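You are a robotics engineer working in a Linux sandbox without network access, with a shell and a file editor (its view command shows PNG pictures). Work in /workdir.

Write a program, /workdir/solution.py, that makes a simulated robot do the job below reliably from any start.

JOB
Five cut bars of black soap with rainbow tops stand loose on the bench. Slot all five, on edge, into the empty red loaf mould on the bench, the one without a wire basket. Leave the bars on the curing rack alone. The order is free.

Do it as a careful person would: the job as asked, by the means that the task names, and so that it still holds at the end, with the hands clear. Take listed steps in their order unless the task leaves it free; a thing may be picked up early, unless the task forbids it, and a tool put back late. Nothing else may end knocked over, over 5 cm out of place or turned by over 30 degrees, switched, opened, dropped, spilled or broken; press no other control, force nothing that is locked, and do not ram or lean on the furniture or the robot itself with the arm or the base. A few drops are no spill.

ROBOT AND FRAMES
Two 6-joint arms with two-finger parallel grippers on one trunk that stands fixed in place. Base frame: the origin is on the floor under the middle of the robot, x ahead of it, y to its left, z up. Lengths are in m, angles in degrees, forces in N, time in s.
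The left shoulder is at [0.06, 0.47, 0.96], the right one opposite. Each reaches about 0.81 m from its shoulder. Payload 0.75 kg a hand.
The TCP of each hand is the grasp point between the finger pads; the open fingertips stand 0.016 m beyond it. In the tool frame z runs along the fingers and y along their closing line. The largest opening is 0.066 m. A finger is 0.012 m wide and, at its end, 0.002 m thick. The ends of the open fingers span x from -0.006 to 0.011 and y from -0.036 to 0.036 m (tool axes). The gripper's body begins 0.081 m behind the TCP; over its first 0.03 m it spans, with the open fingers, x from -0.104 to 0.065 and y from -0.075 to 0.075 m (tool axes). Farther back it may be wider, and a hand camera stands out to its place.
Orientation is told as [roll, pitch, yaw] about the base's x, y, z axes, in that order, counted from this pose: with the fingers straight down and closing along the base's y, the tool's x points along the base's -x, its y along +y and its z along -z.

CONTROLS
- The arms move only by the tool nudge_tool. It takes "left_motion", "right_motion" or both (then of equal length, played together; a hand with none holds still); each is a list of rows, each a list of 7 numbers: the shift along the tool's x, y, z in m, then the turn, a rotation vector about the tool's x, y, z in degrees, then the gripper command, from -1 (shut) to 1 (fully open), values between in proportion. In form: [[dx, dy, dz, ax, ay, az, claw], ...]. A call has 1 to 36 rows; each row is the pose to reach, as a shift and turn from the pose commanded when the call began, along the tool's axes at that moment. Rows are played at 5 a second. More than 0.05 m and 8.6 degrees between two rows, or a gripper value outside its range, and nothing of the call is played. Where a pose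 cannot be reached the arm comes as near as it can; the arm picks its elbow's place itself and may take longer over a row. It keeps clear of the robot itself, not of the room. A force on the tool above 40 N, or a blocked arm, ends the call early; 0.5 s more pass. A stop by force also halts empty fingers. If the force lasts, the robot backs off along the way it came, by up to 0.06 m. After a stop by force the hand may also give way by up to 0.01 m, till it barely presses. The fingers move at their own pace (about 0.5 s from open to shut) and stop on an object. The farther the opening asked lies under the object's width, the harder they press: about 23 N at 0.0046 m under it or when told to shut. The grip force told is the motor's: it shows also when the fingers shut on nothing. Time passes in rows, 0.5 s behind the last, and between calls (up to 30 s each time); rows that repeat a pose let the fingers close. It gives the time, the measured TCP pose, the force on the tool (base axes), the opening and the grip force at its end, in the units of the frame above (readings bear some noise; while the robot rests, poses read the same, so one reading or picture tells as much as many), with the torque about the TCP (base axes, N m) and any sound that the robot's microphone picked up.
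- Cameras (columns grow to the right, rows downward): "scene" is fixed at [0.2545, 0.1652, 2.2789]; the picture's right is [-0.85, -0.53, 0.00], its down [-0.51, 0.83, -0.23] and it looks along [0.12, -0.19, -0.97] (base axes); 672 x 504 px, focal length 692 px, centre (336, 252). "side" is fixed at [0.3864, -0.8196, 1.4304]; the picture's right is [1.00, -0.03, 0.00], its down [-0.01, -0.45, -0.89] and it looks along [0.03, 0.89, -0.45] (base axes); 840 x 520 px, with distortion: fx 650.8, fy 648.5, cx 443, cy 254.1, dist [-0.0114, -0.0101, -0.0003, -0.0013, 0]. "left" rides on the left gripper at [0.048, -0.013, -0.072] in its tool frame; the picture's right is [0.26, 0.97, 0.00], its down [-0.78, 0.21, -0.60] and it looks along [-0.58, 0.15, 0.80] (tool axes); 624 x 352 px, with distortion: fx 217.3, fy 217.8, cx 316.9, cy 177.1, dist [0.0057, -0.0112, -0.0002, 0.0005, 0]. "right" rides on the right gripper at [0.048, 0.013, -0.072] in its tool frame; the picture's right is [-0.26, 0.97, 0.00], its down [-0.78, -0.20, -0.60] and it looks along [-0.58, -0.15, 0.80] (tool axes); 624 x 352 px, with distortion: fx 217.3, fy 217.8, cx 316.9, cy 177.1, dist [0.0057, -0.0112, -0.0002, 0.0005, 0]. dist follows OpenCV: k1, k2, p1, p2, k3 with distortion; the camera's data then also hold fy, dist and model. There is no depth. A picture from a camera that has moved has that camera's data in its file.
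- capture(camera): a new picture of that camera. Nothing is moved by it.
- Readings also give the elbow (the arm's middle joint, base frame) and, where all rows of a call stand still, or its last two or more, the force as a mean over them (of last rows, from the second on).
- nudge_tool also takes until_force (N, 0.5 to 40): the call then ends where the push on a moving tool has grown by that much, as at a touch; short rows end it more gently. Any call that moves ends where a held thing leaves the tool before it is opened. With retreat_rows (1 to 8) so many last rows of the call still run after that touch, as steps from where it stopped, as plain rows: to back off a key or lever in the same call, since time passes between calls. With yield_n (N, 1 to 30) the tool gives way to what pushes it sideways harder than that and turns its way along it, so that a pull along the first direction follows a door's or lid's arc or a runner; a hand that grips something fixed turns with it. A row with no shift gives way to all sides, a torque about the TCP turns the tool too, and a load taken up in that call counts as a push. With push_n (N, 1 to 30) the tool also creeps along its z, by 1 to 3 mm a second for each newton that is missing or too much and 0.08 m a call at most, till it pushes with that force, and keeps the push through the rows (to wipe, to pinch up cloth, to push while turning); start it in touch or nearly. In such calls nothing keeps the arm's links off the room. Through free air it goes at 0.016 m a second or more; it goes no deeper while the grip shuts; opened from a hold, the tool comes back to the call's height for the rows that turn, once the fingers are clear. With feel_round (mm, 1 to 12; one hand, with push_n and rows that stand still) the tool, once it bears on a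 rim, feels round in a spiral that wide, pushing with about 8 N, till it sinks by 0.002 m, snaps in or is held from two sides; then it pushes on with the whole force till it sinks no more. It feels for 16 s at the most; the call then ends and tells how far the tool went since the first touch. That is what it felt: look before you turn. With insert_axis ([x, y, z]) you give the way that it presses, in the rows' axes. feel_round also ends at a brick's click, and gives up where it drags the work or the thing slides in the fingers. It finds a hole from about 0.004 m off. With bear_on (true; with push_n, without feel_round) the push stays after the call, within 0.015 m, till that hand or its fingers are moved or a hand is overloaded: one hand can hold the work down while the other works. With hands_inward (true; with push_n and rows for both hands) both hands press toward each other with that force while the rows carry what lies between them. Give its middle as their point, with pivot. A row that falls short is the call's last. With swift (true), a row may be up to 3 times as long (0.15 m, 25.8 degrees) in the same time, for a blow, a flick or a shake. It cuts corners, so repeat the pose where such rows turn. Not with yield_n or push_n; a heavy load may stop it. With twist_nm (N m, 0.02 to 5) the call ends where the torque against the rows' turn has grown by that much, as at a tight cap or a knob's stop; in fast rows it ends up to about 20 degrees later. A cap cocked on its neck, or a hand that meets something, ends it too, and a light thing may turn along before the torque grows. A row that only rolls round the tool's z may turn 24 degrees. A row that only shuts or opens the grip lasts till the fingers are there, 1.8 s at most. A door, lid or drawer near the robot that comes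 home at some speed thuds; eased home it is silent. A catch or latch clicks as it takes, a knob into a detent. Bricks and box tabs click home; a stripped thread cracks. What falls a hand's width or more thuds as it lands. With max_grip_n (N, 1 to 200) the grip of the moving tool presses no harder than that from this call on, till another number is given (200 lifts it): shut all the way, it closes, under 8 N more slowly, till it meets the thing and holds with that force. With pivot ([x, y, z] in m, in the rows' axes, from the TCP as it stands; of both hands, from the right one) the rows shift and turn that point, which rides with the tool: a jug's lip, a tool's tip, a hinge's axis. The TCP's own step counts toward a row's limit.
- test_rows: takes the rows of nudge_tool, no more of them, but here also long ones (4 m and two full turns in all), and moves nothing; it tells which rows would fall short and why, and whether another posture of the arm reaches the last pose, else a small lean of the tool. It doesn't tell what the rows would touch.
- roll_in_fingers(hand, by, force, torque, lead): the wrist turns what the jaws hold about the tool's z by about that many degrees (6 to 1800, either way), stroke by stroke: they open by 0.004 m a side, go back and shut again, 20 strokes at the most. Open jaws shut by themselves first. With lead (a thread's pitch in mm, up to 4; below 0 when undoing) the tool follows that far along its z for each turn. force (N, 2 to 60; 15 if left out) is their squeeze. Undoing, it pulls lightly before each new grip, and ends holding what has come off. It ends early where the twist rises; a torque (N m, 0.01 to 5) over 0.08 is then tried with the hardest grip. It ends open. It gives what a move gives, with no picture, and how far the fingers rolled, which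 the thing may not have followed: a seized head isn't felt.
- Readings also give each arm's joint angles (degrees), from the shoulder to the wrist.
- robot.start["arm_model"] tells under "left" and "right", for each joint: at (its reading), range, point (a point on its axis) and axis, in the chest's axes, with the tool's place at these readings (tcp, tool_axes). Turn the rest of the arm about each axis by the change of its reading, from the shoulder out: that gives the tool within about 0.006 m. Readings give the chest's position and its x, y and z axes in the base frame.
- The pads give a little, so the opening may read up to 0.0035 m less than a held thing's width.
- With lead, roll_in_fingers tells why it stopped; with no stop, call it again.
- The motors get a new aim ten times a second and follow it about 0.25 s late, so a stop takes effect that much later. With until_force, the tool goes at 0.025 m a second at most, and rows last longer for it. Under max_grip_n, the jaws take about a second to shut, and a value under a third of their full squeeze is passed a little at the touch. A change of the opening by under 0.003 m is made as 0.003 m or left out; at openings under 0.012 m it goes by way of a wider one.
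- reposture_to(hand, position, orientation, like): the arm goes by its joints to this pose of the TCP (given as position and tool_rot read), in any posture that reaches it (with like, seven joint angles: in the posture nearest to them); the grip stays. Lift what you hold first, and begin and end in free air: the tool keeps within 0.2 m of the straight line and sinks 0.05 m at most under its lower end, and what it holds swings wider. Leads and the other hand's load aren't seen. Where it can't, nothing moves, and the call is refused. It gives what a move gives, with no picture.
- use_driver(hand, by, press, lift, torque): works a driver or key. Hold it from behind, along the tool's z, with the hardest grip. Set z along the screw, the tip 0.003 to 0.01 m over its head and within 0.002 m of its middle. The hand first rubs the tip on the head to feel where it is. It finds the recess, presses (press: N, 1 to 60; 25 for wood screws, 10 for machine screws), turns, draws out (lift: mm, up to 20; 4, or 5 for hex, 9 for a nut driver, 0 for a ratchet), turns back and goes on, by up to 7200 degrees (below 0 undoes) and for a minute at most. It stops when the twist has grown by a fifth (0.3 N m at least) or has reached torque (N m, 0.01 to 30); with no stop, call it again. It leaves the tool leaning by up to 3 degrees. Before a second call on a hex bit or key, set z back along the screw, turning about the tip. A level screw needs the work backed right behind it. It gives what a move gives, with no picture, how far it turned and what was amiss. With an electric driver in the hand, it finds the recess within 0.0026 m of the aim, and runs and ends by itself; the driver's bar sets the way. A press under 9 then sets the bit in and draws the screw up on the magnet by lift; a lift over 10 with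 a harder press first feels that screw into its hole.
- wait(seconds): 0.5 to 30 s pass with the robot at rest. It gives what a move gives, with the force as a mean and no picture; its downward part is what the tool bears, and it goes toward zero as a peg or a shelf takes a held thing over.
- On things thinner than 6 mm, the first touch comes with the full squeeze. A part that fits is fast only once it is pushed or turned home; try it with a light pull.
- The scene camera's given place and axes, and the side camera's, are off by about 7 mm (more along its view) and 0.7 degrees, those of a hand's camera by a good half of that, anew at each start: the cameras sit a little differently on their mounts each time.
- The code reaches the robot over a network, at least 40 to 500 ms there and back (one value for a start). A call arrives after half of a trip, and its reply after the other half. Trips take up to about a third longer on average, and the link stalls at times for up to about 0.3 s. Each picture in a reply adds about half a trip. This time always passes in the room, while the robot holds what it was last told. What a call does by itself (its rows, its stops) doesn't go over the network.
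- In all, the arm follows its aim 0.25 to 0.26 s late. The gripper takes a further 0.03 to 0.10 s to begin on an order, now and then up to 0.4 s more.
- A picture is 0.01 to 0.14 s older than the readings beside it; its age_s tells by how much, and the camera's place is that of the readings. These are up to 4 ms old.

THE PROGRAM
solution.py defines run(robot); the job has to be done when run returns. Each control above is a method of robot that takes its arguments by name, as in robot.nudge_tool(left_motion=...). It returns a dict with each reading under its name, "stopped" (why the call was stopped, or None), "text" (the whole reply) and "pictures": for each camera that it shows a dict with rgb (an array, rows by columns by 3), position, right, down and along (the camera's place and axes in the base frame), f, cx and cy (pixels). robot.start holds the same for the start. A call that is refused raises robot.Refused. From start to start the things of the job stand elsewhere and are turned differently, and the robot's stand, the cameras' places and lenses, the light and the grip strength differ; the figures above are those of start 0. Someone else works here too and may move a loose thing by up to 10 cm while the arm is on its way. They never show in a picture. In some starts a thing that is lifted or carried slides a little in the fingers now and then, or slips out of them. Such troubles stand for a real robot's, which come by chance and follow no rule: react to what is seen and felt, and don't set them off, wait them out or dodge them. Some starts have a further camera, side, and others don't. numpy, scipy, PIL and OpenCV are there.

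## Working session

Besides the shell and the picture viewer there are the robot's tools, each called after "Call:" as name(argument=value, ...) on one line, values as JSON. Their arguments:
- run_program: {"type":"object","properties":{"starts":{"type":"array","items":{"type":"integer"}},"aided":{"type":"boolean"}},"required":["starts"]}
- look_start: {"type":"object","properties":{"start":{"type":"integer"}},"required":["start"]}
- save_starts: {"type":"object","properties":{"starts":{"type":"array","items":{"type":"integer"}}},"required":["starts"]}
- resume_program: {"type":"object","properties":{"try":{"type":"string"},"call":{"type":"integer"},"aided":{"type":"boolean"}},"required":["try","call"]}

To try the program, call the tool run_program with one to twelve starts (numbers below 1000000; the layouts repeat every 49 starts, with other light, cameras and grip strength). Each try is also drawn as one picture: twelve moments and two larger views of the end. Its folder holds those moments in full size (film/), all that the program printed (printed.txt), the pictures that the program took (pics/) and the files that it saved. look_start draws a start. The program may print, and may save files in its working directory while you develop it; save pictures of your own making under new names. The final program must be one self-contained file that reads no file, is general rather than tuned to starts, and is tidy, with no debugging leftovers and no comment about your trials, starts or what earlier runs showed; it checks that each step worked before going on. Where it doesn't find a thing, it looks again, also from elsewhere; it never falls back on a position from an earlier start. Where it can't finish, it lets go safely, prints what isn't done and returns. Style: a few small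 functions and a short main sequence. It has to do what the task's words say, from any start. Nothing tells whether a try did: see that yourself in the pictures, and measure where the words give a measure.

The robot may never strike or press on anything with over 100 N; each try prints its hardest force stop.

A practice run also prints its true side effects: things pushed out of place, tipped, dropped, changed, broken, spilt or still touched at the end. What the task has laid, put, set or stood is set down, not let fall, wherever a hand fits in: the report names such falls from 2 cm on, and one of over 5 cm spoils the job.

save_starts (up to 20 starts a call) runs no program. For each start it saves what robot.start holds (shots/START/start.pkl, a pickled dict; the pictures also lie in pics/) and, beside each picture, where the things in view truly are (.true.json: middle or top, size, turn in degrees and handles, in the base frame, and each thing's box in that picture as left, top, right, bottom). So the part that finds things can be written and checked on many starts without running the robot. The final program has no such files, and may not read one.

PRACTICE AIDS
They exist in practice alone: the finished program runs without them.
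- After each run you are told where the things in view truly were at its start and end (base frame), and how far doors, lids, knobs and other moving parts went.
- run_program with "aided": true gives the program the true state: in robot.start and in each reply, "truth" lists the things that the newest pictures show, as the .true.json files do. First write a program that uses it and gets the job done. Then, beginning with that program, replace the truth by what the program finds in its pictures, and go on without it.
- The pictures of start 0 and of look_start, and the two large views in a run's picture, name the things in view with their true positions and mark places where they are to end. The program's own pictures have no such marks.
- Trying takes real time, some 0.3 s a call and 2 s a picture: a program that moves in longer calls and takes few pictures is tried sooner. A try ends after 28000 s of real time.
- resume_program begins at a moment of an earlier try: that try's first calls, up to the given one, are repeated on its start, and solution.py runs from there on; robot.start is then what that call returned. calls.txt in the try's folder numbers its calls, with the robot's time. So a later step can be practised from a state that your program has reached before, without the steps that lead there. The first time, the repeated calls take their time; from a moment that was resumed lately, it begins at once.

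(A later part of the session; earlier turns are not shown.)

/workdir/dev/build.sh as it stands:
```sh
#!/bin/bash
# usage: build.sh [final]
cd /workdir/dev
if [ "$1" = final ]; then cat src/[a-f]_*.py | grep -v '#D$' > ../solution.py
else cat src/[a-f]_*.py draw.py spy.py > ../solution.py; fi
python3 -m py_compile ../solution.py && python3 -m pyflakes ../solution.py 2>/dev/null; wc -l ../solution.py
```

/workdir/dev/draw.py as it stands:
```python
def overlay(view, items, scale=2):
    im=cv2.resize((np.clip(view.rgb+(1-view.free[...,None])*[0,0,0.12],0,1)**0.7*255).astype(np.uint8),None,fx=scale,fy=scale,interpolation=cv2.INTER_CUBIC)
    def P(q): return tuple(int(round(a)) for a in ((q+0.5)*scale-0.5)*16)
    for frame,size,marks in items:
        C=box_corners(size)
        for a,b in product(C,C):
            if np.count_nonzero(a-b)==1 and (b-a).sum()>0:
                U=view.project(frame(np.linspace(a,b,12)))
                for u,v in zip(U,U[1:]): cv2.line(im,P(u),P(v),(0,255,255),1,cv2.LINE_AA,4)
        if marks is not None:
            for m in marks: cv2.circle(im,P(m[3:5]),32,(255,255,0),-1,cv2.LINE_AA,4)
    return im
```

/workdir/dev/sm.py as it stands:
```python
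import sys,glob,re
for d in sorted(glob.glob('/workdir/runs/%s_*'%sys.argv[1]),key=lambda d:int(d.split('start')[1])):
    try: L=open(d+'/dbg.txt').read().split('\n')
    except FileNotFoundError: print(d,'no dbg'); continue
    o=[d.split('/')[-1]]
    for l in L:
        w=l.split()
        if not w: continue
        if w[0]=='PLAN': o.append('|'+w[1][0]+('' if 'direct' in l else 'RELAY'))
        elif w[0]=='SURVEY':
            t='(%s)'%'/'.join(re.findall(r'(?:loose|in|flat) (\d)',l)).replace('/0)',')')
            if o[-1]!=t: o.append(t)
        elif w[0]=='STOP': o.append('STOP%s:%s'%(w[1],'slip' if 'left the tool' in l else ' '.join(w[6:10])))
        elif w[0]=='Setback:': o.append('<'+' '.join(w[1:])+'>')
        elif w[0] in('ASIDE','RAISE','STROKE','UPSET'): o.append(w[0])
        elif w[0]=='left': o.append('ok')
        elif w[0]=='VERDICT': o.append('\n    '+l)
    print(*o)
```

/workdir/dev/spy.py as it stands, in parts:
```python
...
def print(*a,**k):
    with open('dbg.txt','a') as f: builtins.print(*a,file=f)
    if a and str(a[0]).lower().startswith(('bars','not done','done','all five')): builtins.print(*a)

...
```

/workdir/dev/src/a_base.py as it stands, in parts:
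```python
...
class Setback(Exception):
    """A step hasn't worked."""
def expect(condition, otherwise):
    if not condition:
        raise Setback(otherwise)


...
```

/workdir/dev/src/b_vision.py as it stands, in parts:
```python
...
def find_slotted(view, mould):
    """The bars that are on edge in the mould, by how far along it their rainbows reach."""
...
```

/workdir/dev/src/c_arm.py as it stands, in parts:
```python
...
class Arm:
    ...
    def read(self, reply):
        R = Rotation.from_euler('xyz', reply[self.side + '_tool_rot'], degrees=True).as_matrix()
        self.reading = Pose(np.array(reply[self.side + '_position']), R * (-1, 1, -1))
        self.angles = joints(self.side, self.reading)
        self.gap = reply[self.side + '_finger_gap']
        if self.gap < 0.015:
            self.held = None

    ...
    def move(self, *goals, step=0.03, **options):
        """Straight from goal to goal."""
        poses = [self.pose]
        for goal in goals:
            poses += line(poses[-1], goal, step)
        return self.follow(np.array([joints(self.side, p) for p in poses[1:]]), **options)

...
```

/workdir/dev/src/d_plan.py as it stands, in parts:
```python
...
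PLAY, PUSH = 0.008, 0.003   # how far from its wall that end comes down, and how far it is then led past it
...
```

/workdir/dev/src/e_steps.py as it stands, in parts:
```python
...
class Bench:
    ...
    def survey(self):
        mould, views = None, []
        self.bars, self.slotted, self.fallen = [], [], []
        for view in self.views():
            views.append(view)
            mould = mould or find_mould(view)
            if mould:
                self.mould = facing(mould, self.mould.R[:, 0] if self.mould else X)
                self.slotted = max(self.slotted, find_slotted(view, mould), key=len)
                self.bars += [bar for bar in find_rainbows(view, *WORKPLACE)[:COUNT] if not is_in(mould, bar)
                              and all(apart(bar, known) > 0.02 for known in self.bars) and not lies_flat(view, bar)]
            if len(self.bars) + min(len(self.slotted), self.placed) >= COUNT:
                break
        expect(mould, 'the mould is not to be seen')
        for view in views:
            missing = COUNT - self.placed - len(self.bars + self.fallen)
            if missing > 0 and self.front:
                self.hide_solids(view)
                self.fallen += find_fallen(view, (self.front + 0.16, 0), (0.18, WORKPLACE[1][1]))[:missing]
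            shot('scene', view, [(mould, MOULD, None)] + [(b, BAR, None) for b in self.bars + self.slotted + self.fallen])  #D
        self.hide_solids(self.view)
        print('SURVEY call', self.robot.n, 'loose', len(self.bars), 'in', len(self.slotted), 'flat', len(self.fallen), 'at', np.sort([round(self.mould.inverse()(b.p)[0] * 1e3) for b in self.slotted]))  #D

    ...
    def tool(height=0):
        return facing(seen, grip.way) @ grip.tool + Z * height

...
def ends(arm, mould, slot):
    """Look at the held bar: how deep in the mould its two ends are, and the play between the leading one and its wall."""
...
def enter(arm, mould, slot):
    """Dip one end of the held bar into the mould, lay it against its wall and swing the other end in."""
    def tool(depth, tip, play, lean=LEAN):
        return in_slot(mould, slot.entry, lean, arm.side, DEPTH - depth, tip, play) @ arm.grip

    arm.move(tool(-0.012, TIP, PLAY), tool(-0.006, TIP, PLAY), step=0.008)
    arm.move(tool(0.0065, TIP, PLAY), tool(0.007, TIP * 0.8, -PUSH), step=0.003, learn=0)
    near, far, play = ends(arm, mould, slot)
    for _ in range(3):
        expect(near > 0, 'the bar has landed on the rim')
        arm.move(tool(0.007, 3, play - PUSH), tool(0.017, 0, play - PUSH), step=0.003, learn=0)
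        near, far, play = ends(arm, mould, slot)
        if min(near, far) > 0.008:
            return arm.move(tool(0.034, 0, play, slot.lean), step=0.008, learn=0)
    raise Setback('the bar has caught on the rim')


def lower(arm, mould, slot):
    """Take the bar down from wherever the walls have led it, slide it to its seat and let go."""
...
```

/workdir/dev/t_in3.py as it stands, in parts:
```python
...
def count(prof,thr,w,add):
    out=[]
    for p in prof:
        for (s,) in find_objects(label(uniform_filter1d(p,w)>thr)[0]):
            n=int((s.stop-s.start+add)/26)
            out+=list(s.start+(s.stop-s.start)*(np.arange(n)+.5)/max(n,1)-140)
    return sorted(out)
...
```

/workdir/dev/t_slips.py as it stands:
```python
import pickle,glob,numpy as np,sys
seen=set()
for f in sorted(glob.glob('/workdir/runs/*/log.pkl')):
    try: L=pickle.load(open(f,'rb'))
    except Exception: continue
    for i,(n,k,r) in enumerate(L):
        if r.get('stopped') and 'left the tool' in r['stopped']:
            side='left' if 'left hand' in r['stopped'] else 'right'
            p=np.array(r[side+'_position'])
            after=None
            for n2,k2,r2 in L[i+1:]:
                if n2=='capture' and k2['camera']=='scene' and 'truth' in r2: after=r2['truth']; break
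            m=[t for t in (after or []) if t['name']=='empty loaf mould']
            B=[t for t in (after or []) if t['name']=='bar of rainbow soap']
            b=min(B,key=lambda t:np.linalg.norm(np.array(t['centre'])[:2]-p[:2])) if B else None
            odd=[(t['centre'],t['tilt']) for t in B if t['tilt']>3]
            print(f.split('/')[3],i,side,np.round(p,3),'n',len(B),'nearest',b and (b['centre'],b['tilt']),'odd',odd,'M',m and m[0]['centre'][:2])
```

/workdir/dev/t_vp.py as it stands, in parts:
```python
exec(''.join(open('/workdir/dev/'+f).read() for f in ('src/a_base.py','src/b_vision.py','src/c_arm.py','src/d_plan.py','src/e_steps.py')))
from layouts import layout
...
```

```bash
cd /workdir/dev; python3 sm.py 045 | cut -c1-800
```

```text
045_start99 (5/0/0) |r ok (4/1/0) |r ok (3/2/0) |r ok (2/3/0) |l STOP138:slip <the bar has slipped out> <the bar has slipped out> (1/3/1) |l ok (0/5/1) RAISE (1/4/0) |l ok (0/5/0) 
    VERDICT in-12/0/0 in-45/0/0 in-96/0/0 in27/0/0 in63/0/0 mould moved [ 0. -1.] 0.0
045_start101 (5/0/0) |r ok (4/1/0) |r ok (3/2/0) |r ok (2/3/0) |l ok (1/4/0) |l ok (0/5/0) 
    VERDICT in-47/0/0 in-95/0/0 in0/0/0 in42/0/0 in95/0/0 mould moved [ 0. -3.] -2.0
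045_start107 (5/0/0) |r ok (4/1/0) |r ok (3/2/0) |r ok (2/3/0) |r ok (1/4/0) |l ok (0/5/0) 
    VERDICT in-28/0/0 in-54/0/0 in10/0/0 in45/0/0 in95/0/0 mould moved [ 0. -1.] 0.0
045_start114 (5/0/0) |l ok (4/1/0) |l ok (3/2/0) |r ok (2/3/0) |r ok (1/4/0) |r <the bar has caught on the rim> STOP211:(right hand): the force <the bar does not show in the fingers> <the slot is out of reach with this grip> ASIDE (1/4/0) |r ok (0/5/0) 
    VERDICT in-47/0/0 in-93/0/0 in0/0/0 in45/0/0 in97/0/0 mould moved [-7. -8.] 9.0
045_start115 (5/0/0) |l STOP43:slip <the bar has slipped out> (4/0/1) |r ok (3/1/1) |r ok (2/2/1) |r ok (1/3/1) |l ok (0/4/1) STROKE (0/4/1) RAISE (1/4/0) |l ok (0/5/0) 
    VERDICT in-11/0/0 in-46/0/0 in-94/0/0 in14/0/0 in40/0/0 mould moved [1. 1.] 0.0
045_start116 (5/0/0) |l ok (4/1/0) |r <the bar has caught on the rim> <the slot is out of reach with this grip> <the slot is out of reach with this grip> ASIDE (4/1/0) |l ok (3/2/0) |r ok (2/3/0) |r ok (1/4/0) |r ok (0/5/0) 
    VERDICT in-46/0/0 in-8/0/0 in-95/0/0 in25/0/0 in58/0/0 mould moved [2. 0.] 1.0
045_start123 (5/0/0) |r ok (4/1/0) |r ok (3/2/0) |r ok (2/3/0) |l ok (1/4/0) |l ok (0/5/0) 
    VERDICT in-18/0/0 in-44/0/0 in48/0/0 in8/0/0 in96/0/0 mould moved [-1. -1.] 0.0
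045_start124 (5/0/0) |r ok (4/1/0) |r ok (3/2/0) |r ok (2/3/0) |l ok (1/4/0) |l ok (0/5/0) 
    VERDICT in-4/0/0 in-47/0/0 in-96/0/0 in34/0/0 in76/0/0 mould moved [ 0. -1.] -1.0
045_start125 (5/0/0) |r ok (4/1/0) |r ok (3/2/0) |r ok (2/3/0) |l ok (1/4/0) |l ok (0/5/0) 
    VERDICT in-10/0/0 in-42/0/0 in-93/0/0 in25/0/0 in63/0/0 mould moved [ 0. -1.] 0.0
045_start136 (5/0/0) |r STOP45:slip <the bar has slipped out> (4/0/1) |r ok (3/1/1) |r ok (2/2/1) |lRELAY ASIDE (2/2/1) |l ok (1/3/1) |r ok (0/4/1) STROKE (0/4/1) STROKE (0/4/1) RAISE (1/4/0) |r ok (0/5/0) 
    VERDICT in-12/0/0 in-46/0/0 in-96/0/0 in14/0/0 in40/0/0 mould moved [-2.  2.] 0.0
045_start139 (5/0/0) |r ok (4/1/0) |r ok (3/2/0) |r ok (2/3/0) |l ok (1/4/0) |l ok (0/5/0) 
    VERDICT in-11/0/0 in-43/0/0 in-97/0/0 in26/0/0 in63/0/0 mould moved [ 1. -1.] 0.0
045_start141 (5/0/0) |l STOP43:slip <the bar has slipped out> (5/0/0) |rRELAY ASIDE (5/0/0) |l STOP87:slip <the bar has slipped out> (5/0/0) |l ok (4/1/0) |l ok (3/2/0) |l STOP171:slip <the bar has slipped out> (2/2/1) |rRELAY ASIDE (2/2/1) |rRELAY ASIDE (2/3/1) |l ok (1/3/1) |l ok (0/5/1) STROKE (0/5/1) RAISE (1/5/0) |l ok (0/5/0) 
    VERDICT in-46/0/0 in-5/0/0 in-93/0/0 in34/0/0 in72/0/0 mould moved [0. 4.] 1.0
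```

```bash
cd /workdir/dev; awk '/PLAN/{n++} n==5' ../runs/045_start114/dbg.txt | cut -c1-200; echo; awk '/PLAN/{n++} n==2' ../runs/045_start116/dbg.txt | cut -c1-200; grep errors ../runs/045_start11[46]/dbg.txt | cut -c1-230
```

```text
 PLAN right bar [ 0.303 -0.208] grip [-9.0 0.0 60.0 | 0.0 25.0 0.0] gap 0.055 slot [-0.096 -0.096  3.     0.049] direct
   hover [3.0 0.3 3.5 | 0.0 0.0 -0.4] 22
   near [0.1 -0.2 1.4 | 0.0 0.0 -0.1] 19 tool [0.0 0.9 0.3 | -0.0 0.2 0.1]
   down [0.7 0.3 2.1]
   take [-0.7 -0.2 -0.7 | -0.0 -0.1 -0.0] gap 0.0255 y -0.2
      track [-0.4  0.  -0.3] 0.15 gap 0.0255
   high [-0.1 -0.3 0.4 | -0.6 -0.1 -0.2] 61/38
      track [ 0.2 -0.1  0.1] 0.11 gap 0.0255
   low [0.8 -0.7 -0.5 | -0.3 -0.2 0.0] 66/33
      track [-0.  0.  1.] 0.08 gap 0.0255
     ends 8 -7 play 0.8 est [0.8 3.2 90.1 | 9.2 9.9 -0.8] true along -105 across 6 z 87 tilt 16 yaw 1 M [0.342, 0.057, 0.948] -177.0
      track [-0.5 -0.4  1.9] 0.09 gap 0.0255
     ends 11 6 play 1.1 est [-0.4 6.4 82.6 | 9.3 3.3 -0.3] true along -102 across 1 z 79 tilt 12 yaw 1 M [0.342, 0.057, 0.946] -177.0
      track [-0.3 -0.8  2.8] 0.1 gap 0.0255
     ends 11 5 play 2.2 est [-1.5 4.7 82.6 | 9.3 3.9 -0.1] true along -104 across 1 z 79 tilt 11 yaw 1 M [0.342, 0.057, 0.946] -177.0
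      track [-1.  -1.1  3. ] 0.1 gap 0.0255
     ends 12 6 play 1.2 est [-0.5 5.2 82.4 | 9.6 4.0 -0.1] true along -104 across 2 z 78 tilt 11 yaw 2 M [0.342, 0.058, 0.946] -177.0
Setback: the bar has caught on the rim
      track [-0.1 -0.6  0.9] 0.15 gap 0.0255
   high [0.1 -0.6 0.9 | -0.3 -0.1 -0.0] 47/35
      track [0.1 0.1 0.2] 0.13 gap 0.0255
   low [0.7 -0.4 0.0 | -0.1 0.1 0.1] 73/30
      track [-0.2  0.2  1.9] 0.1 gap 0.0255
     ends 7 -10 play 1.6 est [0.1 1.7 92.2 | 9.0 11.3 -0.7] true along -106 across 7 z 90 tilt 16 yaw 1 M [0.342, 0.057, 0.947] -176.0
      track [-2.9 -2.6 10.5] 0.15 gap 0.026
     ends 18 2 play 4.9 est [-3.7 5.8 80.5 | 9.6 10.7 0.9] true along -102 across 4 z 80 tilt 16 yaw 3 M [0.342, 0.058, 0.948] -176.0
      track [ 0.3 -8.6 21.2] 0.36 gap 0.0258
     ends 23 -9 play 24.9 est [-21.4 3.7 83.9 | 8.8 21.2 1.9] true along -101 across 3 z 72 tilt 24 yaw 6 M [0.342, 0.062, 0.947] -178.0
   STOP 211 stopped in row 11 (right hand): the force on the tool passed its limit at 44 N (the readings are from after the stop); the commanded pose is now the measured one
   TEXT 211 stopped in row 11 (right hand): the force on the tool passed its limit at 44 N (the readings are from after the stop); the commanded pose is now the measured one
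      track [-16.3  -2.5   5.8] 0.7 gap 0.0255
Setback: the bar does not show in the fingers
Setback: the slot is out of reach with this grip
      track [-17.8  -1.4   5.7] 0.7 gap 0.0255
   spare cost 0.1
   ASIDE [396.0 -300.0 900.0 | -0.0 0.0 90.0]
SURVEY call 230 loose 1 in 4 flat 0 at [-45   1  49  94]

 PLAN right bar [ 0.255 -0.09 ] grip [-12.5 -1.7 67.9 | 7.8 31.9 2.2] gap 0.037 slot [ 0.025  0.025 14.     0.036] direct
   hover [-5.5 0.5 1.6 | 0.0 0.0 1.0] 16
   near [-1.1 -0.6 -2.9 | 0.0 0.0 0.7] 19 tool [1.2 -1.2 -1.1 | -0.1 0.1 0.4]
   down [ 0.2 -1.1 -0.6]
   take [-1.6 7.8 6.2 | 8.0 -0.3 -0.0] gap 0.026 y 0.8
      track [-6.4 15.5  1.4] 0.21 gap 0.0252
   high [-0.7 0.1 0.0 | -0.1 -0.1 0.6] 73/60
      track [-0.1 -0.5  1.8] 0.25 gap 0.0252
   low [-0.4 0.1 -0.0 | 0.1 0.1 0.2] 61/39
      track [-1.2  1.   2.9] 0.18 gap 0.0252
     ends 12 -6 play 4.0 est [-2.1 20.7 83.0 | -2.2 11.8 -2.2] true along 15 across 6 z 85 tilt 15 yaw 3 M [0.387, -0.002, 0.947] 0.0
      track [-2.5 -4.4 11.1] 0.17 gap 0.0256
     ends 18 1 play 11.1 est [-9.6 23.3 75.5 | -1.4 11.4 -0.7] true along 18 across -2 z 76 tilt 12 yaw 3 M [0.387, -0.002, 0.945] 0.0
      track [-2.5 -5.9 15.3] 0.35 gap 0.0272
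     ends 19 -4 play 26.8 est [-24.6 21.9 78.3 | -1.5 15.8 -0.5] true along 15 across -12 z 77 tilt 15 yaw 3 M [0.387, -0.001, 0.946] 0.0
      track [ 0.6 -4.6 27.3] 0.48 gap 0.0254
     ends 27 -16 play 29.9 est [-23.2 6.4 84.4 | 1.0 30.3 -0.5] true along 4 across 3 z 71 tilt 33 yaw 9 M [0.387, 0.001, 0.947] 0.0
Setback: the bar has caught on the rim
Setback: the slot is out of reach with this grip
Setback: the slot is out of reach with this grip
      track [ 0.5 -0.7  0.3] 0.49 gap 0.0254
   spare cost 0.8
   ASIDE [319.4 -160.0 900.0 | 0.0 0.0 75.0]
SURVEY call 115 loose 4 in 1 flat 0 at [57]
../runs/045_start114/dbg.txt:   errors [[0.0, -0.1, -0.4, -1.0, -0.3, -1.0], [0.0, -0.2, -0.4, 0.6, -0.5, -1.0]] mould [0.342 0.053] 1.6 rms [0.5 0.4 0.5 0.6 0.9 0.7]
../runs/045_start114/dbg.txt:   errors [[0.0, -0.1, -0.4, -1.0, -0.3, -0.9], [0.0, -0.4, -0.3, 0.6, -0.5, -0.8]] mould [0.341 0.053] 1.5 rms [0.5 0.4 0.5 0.6 0.7 0.6]
../runs/045_start114/dbg.txt:   errors [[0.0, -0.2, -0.4, -1.0, -0.3, -0.9], [0.0, -0.4, -0.3, 0.6, -0.5, -0.8]] mould [0.341 0.053] 1.5 rms [0.5 0.4 0.5 0.6 0.7 0.6]
../runs/045_start116/dbg.txt:   errors [[-0.0, 0.7, 0.7, 1.7, 0.5, -2.6], [1.2, 0.2, -0.5, -1.4, -0.4, 2.0]] mould [0.382 0.003] 0.2 rms [1.  0.6 0.6 0.9 1.2]
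../runs/045_start116/dbg.txt:   errors [[-0.3, 0.7, 0.8, 1.9, 0.8, -2.7], [1.2, 0.2, -0.5, -1.3, -0.4, 2.0]] mould [0.381 0.004] 0.2 rms [0.9 0.8 0.8 0.5 0.8 0.9]
../runs/045_start116/dbg.txt:   errors [[-0.3, 0.7, 0.8, 1.9, 0.8, -2.7], [1.2, 0.2, -0.6, -1.3, -0.5, 2.0]] mould [0.381 0.004] 0.2 rms [0.9 0.8 0.8 0.5 0.8 0.8]
```

```bash
cd /workdir/dev; cat > t_ends.py <<'E'
import glob,re,sys
n=0
for f in sorted(sum((glob.glob('/workdir/runs/%s_*/dbg.txt'%r) for r in sys.argv[1:]),[])):
    seq=None
    for l in open(f):
        w=l.split()
        if not w: continue
        if w[0]=='low': seq=[]
        elif seq is None: continue
        elif w[0]=='ends':
            m=re.search(r'across (-?\d+) z (-?\d+) tilt (\d+) yaw (-?\d+)',l)
            seq.append('%s/%s/p%s(%s)'%(w[1],w[2],w[4],' '.join(m.groups()) if m else ''))
        elif w[0] in('left','Setback:'):
            n+=1
            if len(seq)!=3 or w[0]!='left': print(f.split('/')[3],*seq,' '.join(w[:1]+w[-2:]))
            seq=None
print(n)
E
python3 t_ends.py 036 042 043 044 045 | cut -c1-220
```

```text
036_start21 8/-10/p1.3(7 92 20 3) 11/7/p1.6(-1 82 14 2) 10/7/p1.3(-2 84 13 2) 10/5/p0.9(-1 83 12 1) Setback: the rim
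042_start22 6/-11/p2.1(7 91 17 0) 11/8/p2.1(0 80 12 -1) 17/17/p-0.4(1 72 12 -1) 87/88/p0.4(-1 0 3 0) left left
043_start12 8/-8/p1.2(6 87 17 1) 9/4/p2.3(0 80 13 1) 8/5/p2.8(-2 79 12 1) 8/5/p1.3(1 80 11 1) Setback: the rim
044_start119 7/-13/p1.1(7 94 19 3) 12/8/p-1.1(1 82 13 2) 22/18/p1.6(1 72 6 1) 94/89/p3.3(0 1 6 2) left left
044_start132 7/-13/p3.8(6 91 22 2) 6/-1/p2.7(1 87 16 2) 18/15/p2.6(0 72 14 1) 88/87/p0.5(0 2 16 1) left left
044_start142 9/-10/p1.6(8 94 21 4) 12/8/p0.4(0 84 16 2) 39/1/p15.9(2 69 28 -3) 42/-0/p20.4(1 68 32 -3) 42/-3/p22.6(1 69 34 -6) Setback: the floor
045_start114 11/-6/p2.6(6 86 16 0) 10/7/p0.6(1 81 12 0) 15/14/p-0.6(1 74 11 0) 86/88/p-1.2(0 0 5 0) left left
045_start114 8/-7/p0.8(6 87 16 1) 11/6/p1.1(1 79 12 1) 11/5/p2.2(1 79 11 1) 12/6/p1.2(2 78 11 2) Setback: the rim
045_start114 7/-10/p1.6(7 90 16 1) 18/2/p4.9(4 80 16 3) 23/-9/p24.9(3 72 24 6) Setback: the fingers
045_start115 5/-14/p2.8(8 92 15 3) 6/-0/p3.9(2 85 11 3) 15/14/p2.5(0 74 11 2) 85/87/p1.3(0 2 14 1) left left
045_start116 12/-6/p4.0(6 85 15 3) 18/1/p11.1(-2 76 12 3) 19/-4/p26.8(-12 77 15 3) 27/-16/p29.9(3 71 33 9) Setback: the rim
045_start123 12/-7/p1.3(6 84 18 0) 9/4/p-0.3(0 81 13 0) 17/16/p-2.0(0 71 12 0) 84/86/p-2.9(-1 0 3 0) left left
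045_start136 7/-10/p0.9(7 89 17 0) 11/7/p-1.3(3 79 13 -1) 20/18/p-4.6(1 68 12 0) 85/88/p-4.6(1 1 13 1) left left
173
```

```bash
cd /workdir/dev; python3 - <<'E'
def sub(f,a,b):
    s=open(f).read(); assert s.count(a)==1,(f,a,s.count(a)); open(f,'w').write(s.replace(a,b))
sub('src/e_steps.py',"""    for _ in range(3):
        expect(near > 0, 'the bar has landed on the rim')
        arm.move(tool(0.007, 3, play - PUSH), tool(0.017, 0, play - PUSH), step=0.003, learn=0)
        near, far, play = ends(arm, mould, slot)
        if min(near, far) > 0.008:
            return arm.move(tool(0.034, 0, play, slot.lean), step=0.008, learn=0)
    raise Setback('the bar has caught on the rim')
""","""    expect(near > 0, 'the bar has landed on the rim')
    for depth in (0.017, 0.021):
        arm.move(tool(0.007, 3, play - PUSH), tool(depth, 0, play - PUSH), step=0.003, learn=0)
        near, far, play = ends(arm, mould, slot)
        if min(near, far) > 0.008:
            return arm.move(tool(0.034, 0, play, slot.lean), step=0.008, learn=0)
        expect(near - far < 0.012, 'the bar has caught on the rim')
    raise Setback('the bar has jammed between the walls')
""")
sub('src/e_steps.py',"""                self.slotted = max(self.slotted, find_slotted(view, mould), key=len)
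""","""                if view is self.view or len(self.slotted) < self.placed:
                    self.slotted = max(self.slotted, find_slotted(view, mould), key=len)
""")
E
./exp.sh x_hook.py "MODES='M';AT=1"
```

```text
(no output)
```

Call:
run_program(starts=[103,106,110,127], aided=true)

```text
start 103: the program ran to its end; ended at 584 s after 248 calls; force stops 0; side effects: none; picture: runs/046_start103/film.png
truly, at the start (base frame, m): bar of rainbow soap middle [0.329, 0.245, 0.936], turned -107.0 degrees; spare mould top [0.453, 0.034, 0.906], turned -172.0 degrees; bar of rainbow soap middle [0.369, -0.241, 0.936], turned 42.0 degrees; bar of rainbow soap middle [0.432, 0.263, 0.936], turned -90.0 degrees; bar of rainbow soap middle [0.325, -0.115, 0.936], turned -90.0 degrees; bar of rainbow soap middle [0.599, -0.166, 0.936], turned -127.0 degrees; empty loaf mould middle [0.453, 0.034, 0.947], turned -172.0 degrees; pink spatula spoon middle [0.612, 0.308, 0.904], turned -47.0 degrees
truly, at the end (base frame, m): bar of rainbow soap middle [0.49, 0.045, 0.942], turned 95.0 degrees; bar of rainbow soap middle [0.407, 0.037, 0.942], turned 95.0 degrees; bar of rainbow soap middle [0.464, 0.043, 0.942], turned 95.0 degrees; bar of rainbow soap middle [0.358, 0.033, 0.942], turned -85.0 degrees; bar of rainbow soap middle [0.439, 0.041, 0.942], turned -85.0 degrees; batch card middle [0.355, 1.045, 0.9], turned 0.0 degrees; key of the stick blender middle [0.595, 0.76, 1.208], slid to -0.0 (shut 0.0, open 0.003); stick blender middle [0.62, 0.76, 1.07], turned -90.0 degrees
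truly, parts that move: key of the stick blender slides from 0 (shut) to 3 (open) mm: -0 at the start, -0 to -0 on the way, -0 at the end; kitchen scale tare button slides from 0 (shut) to 2 (open) mm: -0 at the start, -0 to -0 on the way, -0 at the end; top left drawer unit drawer slides from 0 (shut) to 475 (open) mm: 0 at the start, 0 to 0 on the way, 0 at the end; dial turns from 0 (shut) to 355 (open) degrees: 0 at the start, 0 to 0 on the way, 0 at the end; top right drawer unit drawer slides from 0 (shut) to 475 (open) mm: 0 at the start, 0 to 0 on the way, 0 at the end; microwave door turns from 0 (shut) to 100 (open) degrees: 0 at the start, 0 to 0 on the way, 0 at the end
All five bars are on edge in the mould.

start 106: the program ran to its end; ended at 435 s after 217 calls; force stops 0; side effects: none; picture: runs/046_start106/film.png
truly, at the start (base frame, m): bar of rainbow soap middle [0.317, 0.227, 0.936], turned 100.0 degrees; spare mould top [0.445, 0.039, 0.906], turned 6.0 degrees; bar of rainbow soap middle [0.302, -0.135, 0.936], turned 85.0 degrees; bar of rainbow soap middle [0.385, 0.255, 0.936], turned 91.0 degrees; bar of rainbow soap middle [0.319, -0.268, 0.936], turned -104.0 degrees; bar of rainbow soap middle [0.55, -0.201, 0.936], turned -31.0 degrees; empty loaf mould middle [0.445, 0.039, 0.947], turned 6.0 degrees; pink spatula spoon middle [0.562, 0.258, 0.904], turned -47.0 degrees
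truly, at the end (base frame, m): bar of rainbow soap middle [0.462, 0.039, 0.942], turned 96.0 degrees; bar of rainbow soap middle [0.351, 0.027, 0.942], turned 96.0 degrees; bar of rainbow soap middle [0.488, 0.042, 0.942], turned 96.0 degrees; bar of rainbow soap middle [0.401, 0.033, 0.942], turned -84.0 degrees; bar of rainbow soap middle [0.436, 0.036, 0.942], turned 96.0 degrees; lid middle [0.3, -1.005, 1.106], turned -110.0 degrees; soap trimming middle [0.373, -0.824, 0.906], turned -18.0 degrees; washing-up liquid middle [0.3, -1.005, 1.006], turned -110.0 degrees; soap trimming middle [0.402, -0.781, 0.904], turned -65.0 degrees; soap trimming middle [0.368, -0.913, 0.905], turned 76.0 degrees; soap trimming middle [0.401, -0.867, 0.904], turned 29.0 degrees; sponge middle [0.555, -0.74, 0.916]
truly, parts that move: top left drawer unit drawer slides from 0 (shut) to 475 (open) mm: 0 at the start, 0 to 0 on the way, 0 at the end; kitchen scale tare button slides from 0 (shut) to 2 (open) mm: -0 at the start, -0 to -0 on the way, -0 at the end; microwave door turns from 0 (shut) to 100 (open) degrees: 0 at the start, 0 to 0 on the way, 0 at the end; key of the stick blender slides from 0 (shut) to 3 (open) mm: -0 at the start, -0 to -0 on the way, -0 at the end; dial turns from 0 (shut) to 355 (open) degrees: 0 at the start, 0 to 0 on the way, 0 at the end
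All five bars are on edge in the mould.

start 110: the program ran to its end; ended at 525 s after 236 calls; force stops 0; side effects: none; picture: runs/046_start110/film.png
truly, at the start (base frame, m): bar of rainbow soap middle [0.313, 0.348, 0.936], turned -4.0 degrees; spare mould top [0.4, 0.061, 0.906], turned -4.0 degrees; bar of rainbow soap middle [0.337, -0.084, 0.936], turned 167.0 degrees; bar of rainbow soap middle [0.271, 0.264, 0.936], turned -52.0 degrees; bar of rainbow soap middle [0.349, -0.266, 0.936], turned 64.0 degrees; bar of rainbow soap middle [0.464, -0.06, 0.936], turned 55.0 degrees; empty loaf mould middle [0.4, 0.061, 0.947], turned -4.0 degrees; pink spatula spoon middle [0.562, 0.308, 0.904], turned -47.0 degrees
truly, at the end (base frame, m): bar of rainbow soap middle [0.4, 0.074, 0.942], turned 83.0 degrees; bar of rainbow soap middle [0.489, 0.064, 0.942], turned 83.0 degrees; bar of rainbow soap middle [0.445, 0.069, 0.942], turned 83.0 degrees; bar of rainbow soap middle [0.306, 0.086, 0.942], turned -97.0 degrees; bar of rainbow soap middle [0.353, 0.08, 0.942], turned 83.0 degrees; soap trimming middle [0.373, -0.774, 0.906], turned -18.0 degrees; soap trimming middle [0.403, -0.731, 0.904], turned -65.0 degrees; key of the stick blender middle [0.545, 0.76, 1.208], slid to -0.0 (shut 0.0, open 0.003); batch card middle [0.305, 1.045, 0.9], turned 0.0 degrees; stick blender middle [0.57, 0.76, 1.07], turned -90.0 degrees; sponge middle [0.555, -0.69, 0.916]
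truly, parts that move: key of the stick blender slides from 0 (shut) to 3 (open) mm: -0 at the start, -0 to -0 on the way, -0 at the end; dial turns from 0 (shut) to 355 (open) degrees: 0 at the start, 0 to 0 on the way, 0 at the end; kitchen scale tare button slides from 0 (shut) to 2 (open) mm: -0 at the start, -0 to -0 on the way, -0 at the end; top left drawer unit drawer slides from 0 (shut) to 475 (open) mm: 0 at the start, 0 to 0 on the way, 0 at the end; microwave door turns from 0 (shut) to 100 (open) degrees: 0 at the start, 0 to 0 on the way, 0 at the end
All five bars are on edge in the mould.

start 127: the program ran to its end; ended at 505 s after 238 calls; force stops 0; side effects: none; picture: runs/046_start127/film.png
truly, at the start (base frame, m): bar of rainbow soap middle [0.321, 0.292, 0.936], turned 130.0 degrees; spare mould top [0.428, 0.052, 0.906], turned -166.0 degrees; bar of rainbow soap middle [0.269, -0.123, 0.936], turned 134.0 degrees; bar of rainbow soap middle [0.409, 0.203, 0.936], turned -64.0 degrees; bar of rainbow soap middle [0.384, -0.28, 0.936], turned -102.0 degrees; bar of rainbow soap middle [0.484, -0.182, 0.936], turned -66.0 degrees; empty loaf mould middle [0.428, 0.052, 0.947], turned -166.0 degrees; pink spatula spoon middle [0.562, 0.258, 0.904], turned -47.0 degrees; kitchen scale tare button middle [0.574, 0.37, 0.919], slid to -0.0 (shut 0.0, open 0.002)
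truly, at the end (base frame, m): bar of rainbow soap middle [0.472, 0.075, 0.942], turned 103.0 degrees; bar of rainbow soap middle [0.516, 0.085, 0.942], turned 103.0 degrees; bar of rainbow soap middle [0.425, 0.064, 0.942], turned -77.0 degrees; bar of rainbow soap middle [0.331, 0.042, 0.942], turned 104.0 degrees; bar of rainbow soap middle [0.379, 0.053, 0.942], turned -77.0 degrees; batch card middle [0.305, 0.995, 0.9], turned 0.0 degrees; key of the stick blender middle [0.545, 0.71, 1.208], slid to -0.0 (shut 0.0, open 0.003); stick blender middle [0.57, 0.71, 1.07], turned -90.0 degrees; rubber stamp middle [0.44, 0.995, 0.939], turned -90.0 degrees
truly, parts that move: kitchen scale tare button slides from 0 (shut) to 2 (open) mm: -0 at the start, -0 to -0 on the way, -0 at the end; key of the stick blender slides from 0 (shut) to 3 (open) mm: -0 at the start, -0 to -0 on the way, -0 at the end; dial turns from 0 (shut) to 355 (open) degrees: 0 at the start, 0 to 0 on the way, 0 at the end; microwave door turns from 0 (shut) to 100 (open) degrees: 0 at the start, 0 to 0 on the way, 0 at the end; hot plate stir dial turns from 0 (shut) to 180 (open) degrees: 0 at the start, 0 to 0 on the way, 0 at the end; trigger of the thermometer slides from 0 (shut) to 5 (open) mm: -0 at the start, -0 to -0 on the way, -0 at the end
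All five bars are on edge in the mould.
```

```bash
cd /workdir/dev; python3 sm.py 046 | cut -c1-600; grep -h "STROKE\|UPSET" ../runs/046_*/dbg.txt | cut -c1-150
```

```text
046_start103 (5/0/0) |l ok (4/1/0) |l ok (3/2/0) |r ok (2/3/0) |r ok (1/4/0) UPSET (1/4/0) STROKE (1/4/0) |r STROKE (1/4/0) |r ok (0/5/0) 
    VERDICT in-12/0/0 in-38/0/0 in13/0/0 in45/0/0 in94/0/0 mould moved [-1.  8.] -3.0
046_start106 (5/0/0) |l ok (4/1/0) |l ok (3/2/0) |r ok (2/3/0) |r ok (1/4/0) UPSET (1/4/0) <no hand reaches there> (1/4/0) |r ok (0/5/0) 
    VERDICT in-10/0/0 in-45/0/0 in-95/0/0 in16/0/0 in42/0/0 mould moved [ 1. -1.] 0.0
046_start110 (5/0/0) |l ok (4/1/0) |l ok (3/2/0) |l ok (2/3/0) |r ok (1/4/0) UPSET (1/4/0) STROKE (1/4/0) |r STROKE (1/4/0) |r ok (0/5/0) 
    VERDICT in-46/0/0 in-93/0/0 in1/0/0 in46/0/0 in90/0/0 mould moved [-1. 14.] -3.0
046_start127 (5/0/0) |l ok (4/1/0) |l ok (3/2/0) |l ok (2/3/0) |r ok (1/4/0) UPSET (1/4/0) STROKE (1/4/0) |r STROKE (1/4/0) |r ok (0/5/0) 
    VERDICT in-48/0/0 in-93/0/0 in0/0/0 in47/0/0 in96/0/0 mould moved [-3. 12.] -1.0
UPSET M [ 0.335 -0.076  0.9  ]
   STROKE right [ 0.337 -0.106  0.906] [-0.006  0.044  0.   ] 4.1
   STROKE right [ 0.328 -0.048  0.985] [-0.003  0.027  0.   ] 0.0
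UPSET M [ 0.337 -0.074  0.9  ]
UPSET M [ 0.286 -0.033  0.9  ]
   STROKE right [ 0.287 -0.065  0.906] [0.002 0.047 0.   ] 6.8
   STROKE left [ 0.285 -0.003  0.985] [0.001 0.027 0.   ] 0.0
UPSET M [ 0.32  -0.067  0.9  ]
   STROKE right [ 0.329 -0.097  0.906] [-0.013  0.045  0.   ] 6.8
   STROKE right [ 0.312 -0.039  0.985] [-0.007  0.026  0.   ] 0.0
```

```bash
cd /workdir/dev; python3 t_slips.py | cut -c1-210 | tail -32
```

```text
013_start0 108 left [0.415 0.254 1.074] n 5 nearest ([0.427, 0.266, 0.936], 0) odd [([0.004, -0.27, 0.038], 90), ([-0.148, -0.281, 0.013], 90)] M []
013_start0 141 right [ 0.417 -0.166  1.084] n 5 nearest ([0.402, -0.051, 0.942], 0) odd [([0.289, 0.152, 0.013], 90), ([0.422, -0.523, 0.013], 90), ([0.004, -0.272, 0.038], 90), ([-0.148, -0.281, 0.013], 90)] M
013_start1 278 right [ 0.362 -0.048  1.061] n 5 nearest ([0.404, -0.045, 0.936], 0) odd [([0.315, -0.251, 1.008], 90)] M []
013_start3 115 left [0.392 0.208 1.099] n 5 nearest ([0.289, 0.259, 0.936], 0) odd [([0.582, 0.242, 0.921], 96)] M []
015_start3 9 left [0.396 0.224 1.113] n 0 nearest None odd [] M []
016_start3 2 left [0.394 0.224 1.06 ] n 0 nearest None odd [] M []
032_start43 38 left [0.319 0.334 1.048] n 5 nearest ([0.312, 0.323, 0.936], 0) odd [] M []
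034_start0 111 right [ 0.551 -0.252  1.107] n 5 nearest ([0.504, -0.13, 0.944], 90) odd [([0.504, -0.13, 0.944], 90)] M []
036_start34 45 left [0.376 0.194 1.064] n 5 nearest ([0.385, 0.169, 0.936], 0) odd [] M []
036_start36 120 left [0.252 0.153 1.056] n 5 nearest ([0.219, -0.026, 0.082], 180) odd [([0.219, -0.026, 0.082], 180)] M []
042_start7 75 left [0.332 0.397 1.052] n 5 nearest ([0.295, 0.458, 0.913], 90) odd [([0.295, 0.458, 0.913], 90)] M []
044_start108 194 left [ 0.335 -0.065  1.036] n 5 nearest ([0.338, -0.088, 0.936], 0) odd [] M []
044_start108 246 right [ 0.363 -0.232  1.064] n 5 nearest ([0.424, -0.212, 0.913], 90) odd [([0.424, -0.212, 0.913], 90)] M []
044_start121 109 left [ 0.384 -0.05   1.05 ] n 5 nearest ([0.369, -0.073, 0.913], 90) odd [([0.369, -0.073, 0.913], 90)] M []
044_start136 45 right [ 0.385 -0.315  1.062] n 5 nearest ([0.398, -0.263, 0.913], 90) odd [([0.398, -0.263, 0.913], 90)] M []
045_start115 43 left [0.418 0.112 1.046] n 5 nearest ([0.449, 0.073, 0.913], 90) odd [([0.449, 0.073, 0.913], 90)] M []
045_start136 45 right [ 0.38  -0.317  1.055] n 5 nearest ([0.373, -0.402, 0.913], 90) odd [([0.373, -0.402, 0.913], 90)] M []
045_start141 43 left [0.37  0.335 1.053] n 5 nearest ([0.357, 0.365, 0.936], 0) odd [] M []
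045_start141 87 left [ 0.362 -0.096  1.031] n 5 nearest ([0.358, -0.097, 0.936], 0) odd [] M []
045_start141 171 left [0.382 0.373 1.078] n 5 nearest ([0.359, 0.374, 0.913], 90) odd [([0.359, 0.374, 0.913], 90)] M []
045_start99 138 left [0.411 0.063 1.111] n 5 nearest ([0.346, 0.058, 0.913], 90) odd [([0.346, 0.058, 0.913], 90)] M []
```

```bash
cd /workdir/dev; cp -r src src_v9; ./build.sh final; cat > unused.py <<'E'
import ast,re,collections
s=open('/workdir/solution.py').read(); t=ast.parse(s)
uses=collections.Counter([n.id for n in ast.walk(t) if isinstance(n,ast.Name) and isinstance(n.ctx,ast.Load)]+[n.attr for n in ast.walk(t) if isinstance(n,ast.Attribute) and isinstance(n.ctx,ast.Load)])
for n in ast.walk(t):
    if isinstance(n,(ast.FunctionDef,ast.ClassDef)) and not uses[n.name] and not n.name.startswith('__'): print('unused def',n.name)
    if isinstance(n,ast.alias) and not uses[n.asname or n.name]: print('unused import',n.name)
    if isinstance(n,ast.Attribute) and isinstance(n.ctx,ast.Store) and not uses[n.attr]: print('unused attr',n.attr)
    if isinstance(n,ast.FunctionDef):
        L={m.id for m in ast.walk(n) if isinstance(m,ast.Name) and isinstance(m.ctx,ast.Load)}
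        for m in ast.walk(n):
            if isinstance(m,ast.Name) and isinstance(m.ctx,ast.Store) and m.id not in L and m.id!='_': print('unused local',n.name,m.id)
        for a in n.args.args:
            if a.arg not in L and a.arg not in('self','_'): print('unused arg',n.name,a.arg)
        if n.end_lineno-n.lineno>27: print('long',n.name,n.end_lineno-n.lineno)
for n in t.body:
    if isinstance(n,ast.Assign):
        for m in ast.walk(n):
            if isinstance(m,ast.Name) and isinstance(m.ctx,ast.Store) and not uses[m.id]: print('unused const',m.id)
import builtins
D={m.id for m in ast.walk(t) if isinstance(m,ast.Name) and isinstance(m.ctx,ast.Store)}|{n.name for n in ast.walk(t) if isinstance(n,(ast.FunctionDef,ast.ClassDef))}|{a.arg for a in ast.walk(t) if isinstance(a,ast.arg)}|{n.asname or n.name for n in ast.walk(t) if isinstance(n,ast.alias)}|{n.name for n in ast.walk(t) if isinstance(n,ast.ExceptHandler)}
print('undefined',{m.id for m in ast.walk(t) if isinstance(m,ast.Name)}-D-set(dir(builtins)))
print('lines >135:',[i+1 for i,l in enumerate(s.split('\n')) if len(l)>135])
E
python3 unused.py
```

```text
1226 ../solution.py
long calibrate 39
unused local pick marks
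unused local pick marks
long pick 31
unused def run
unused local take marks
undefined set()
lines >135: [325, 1113, 1186, 1214]
```

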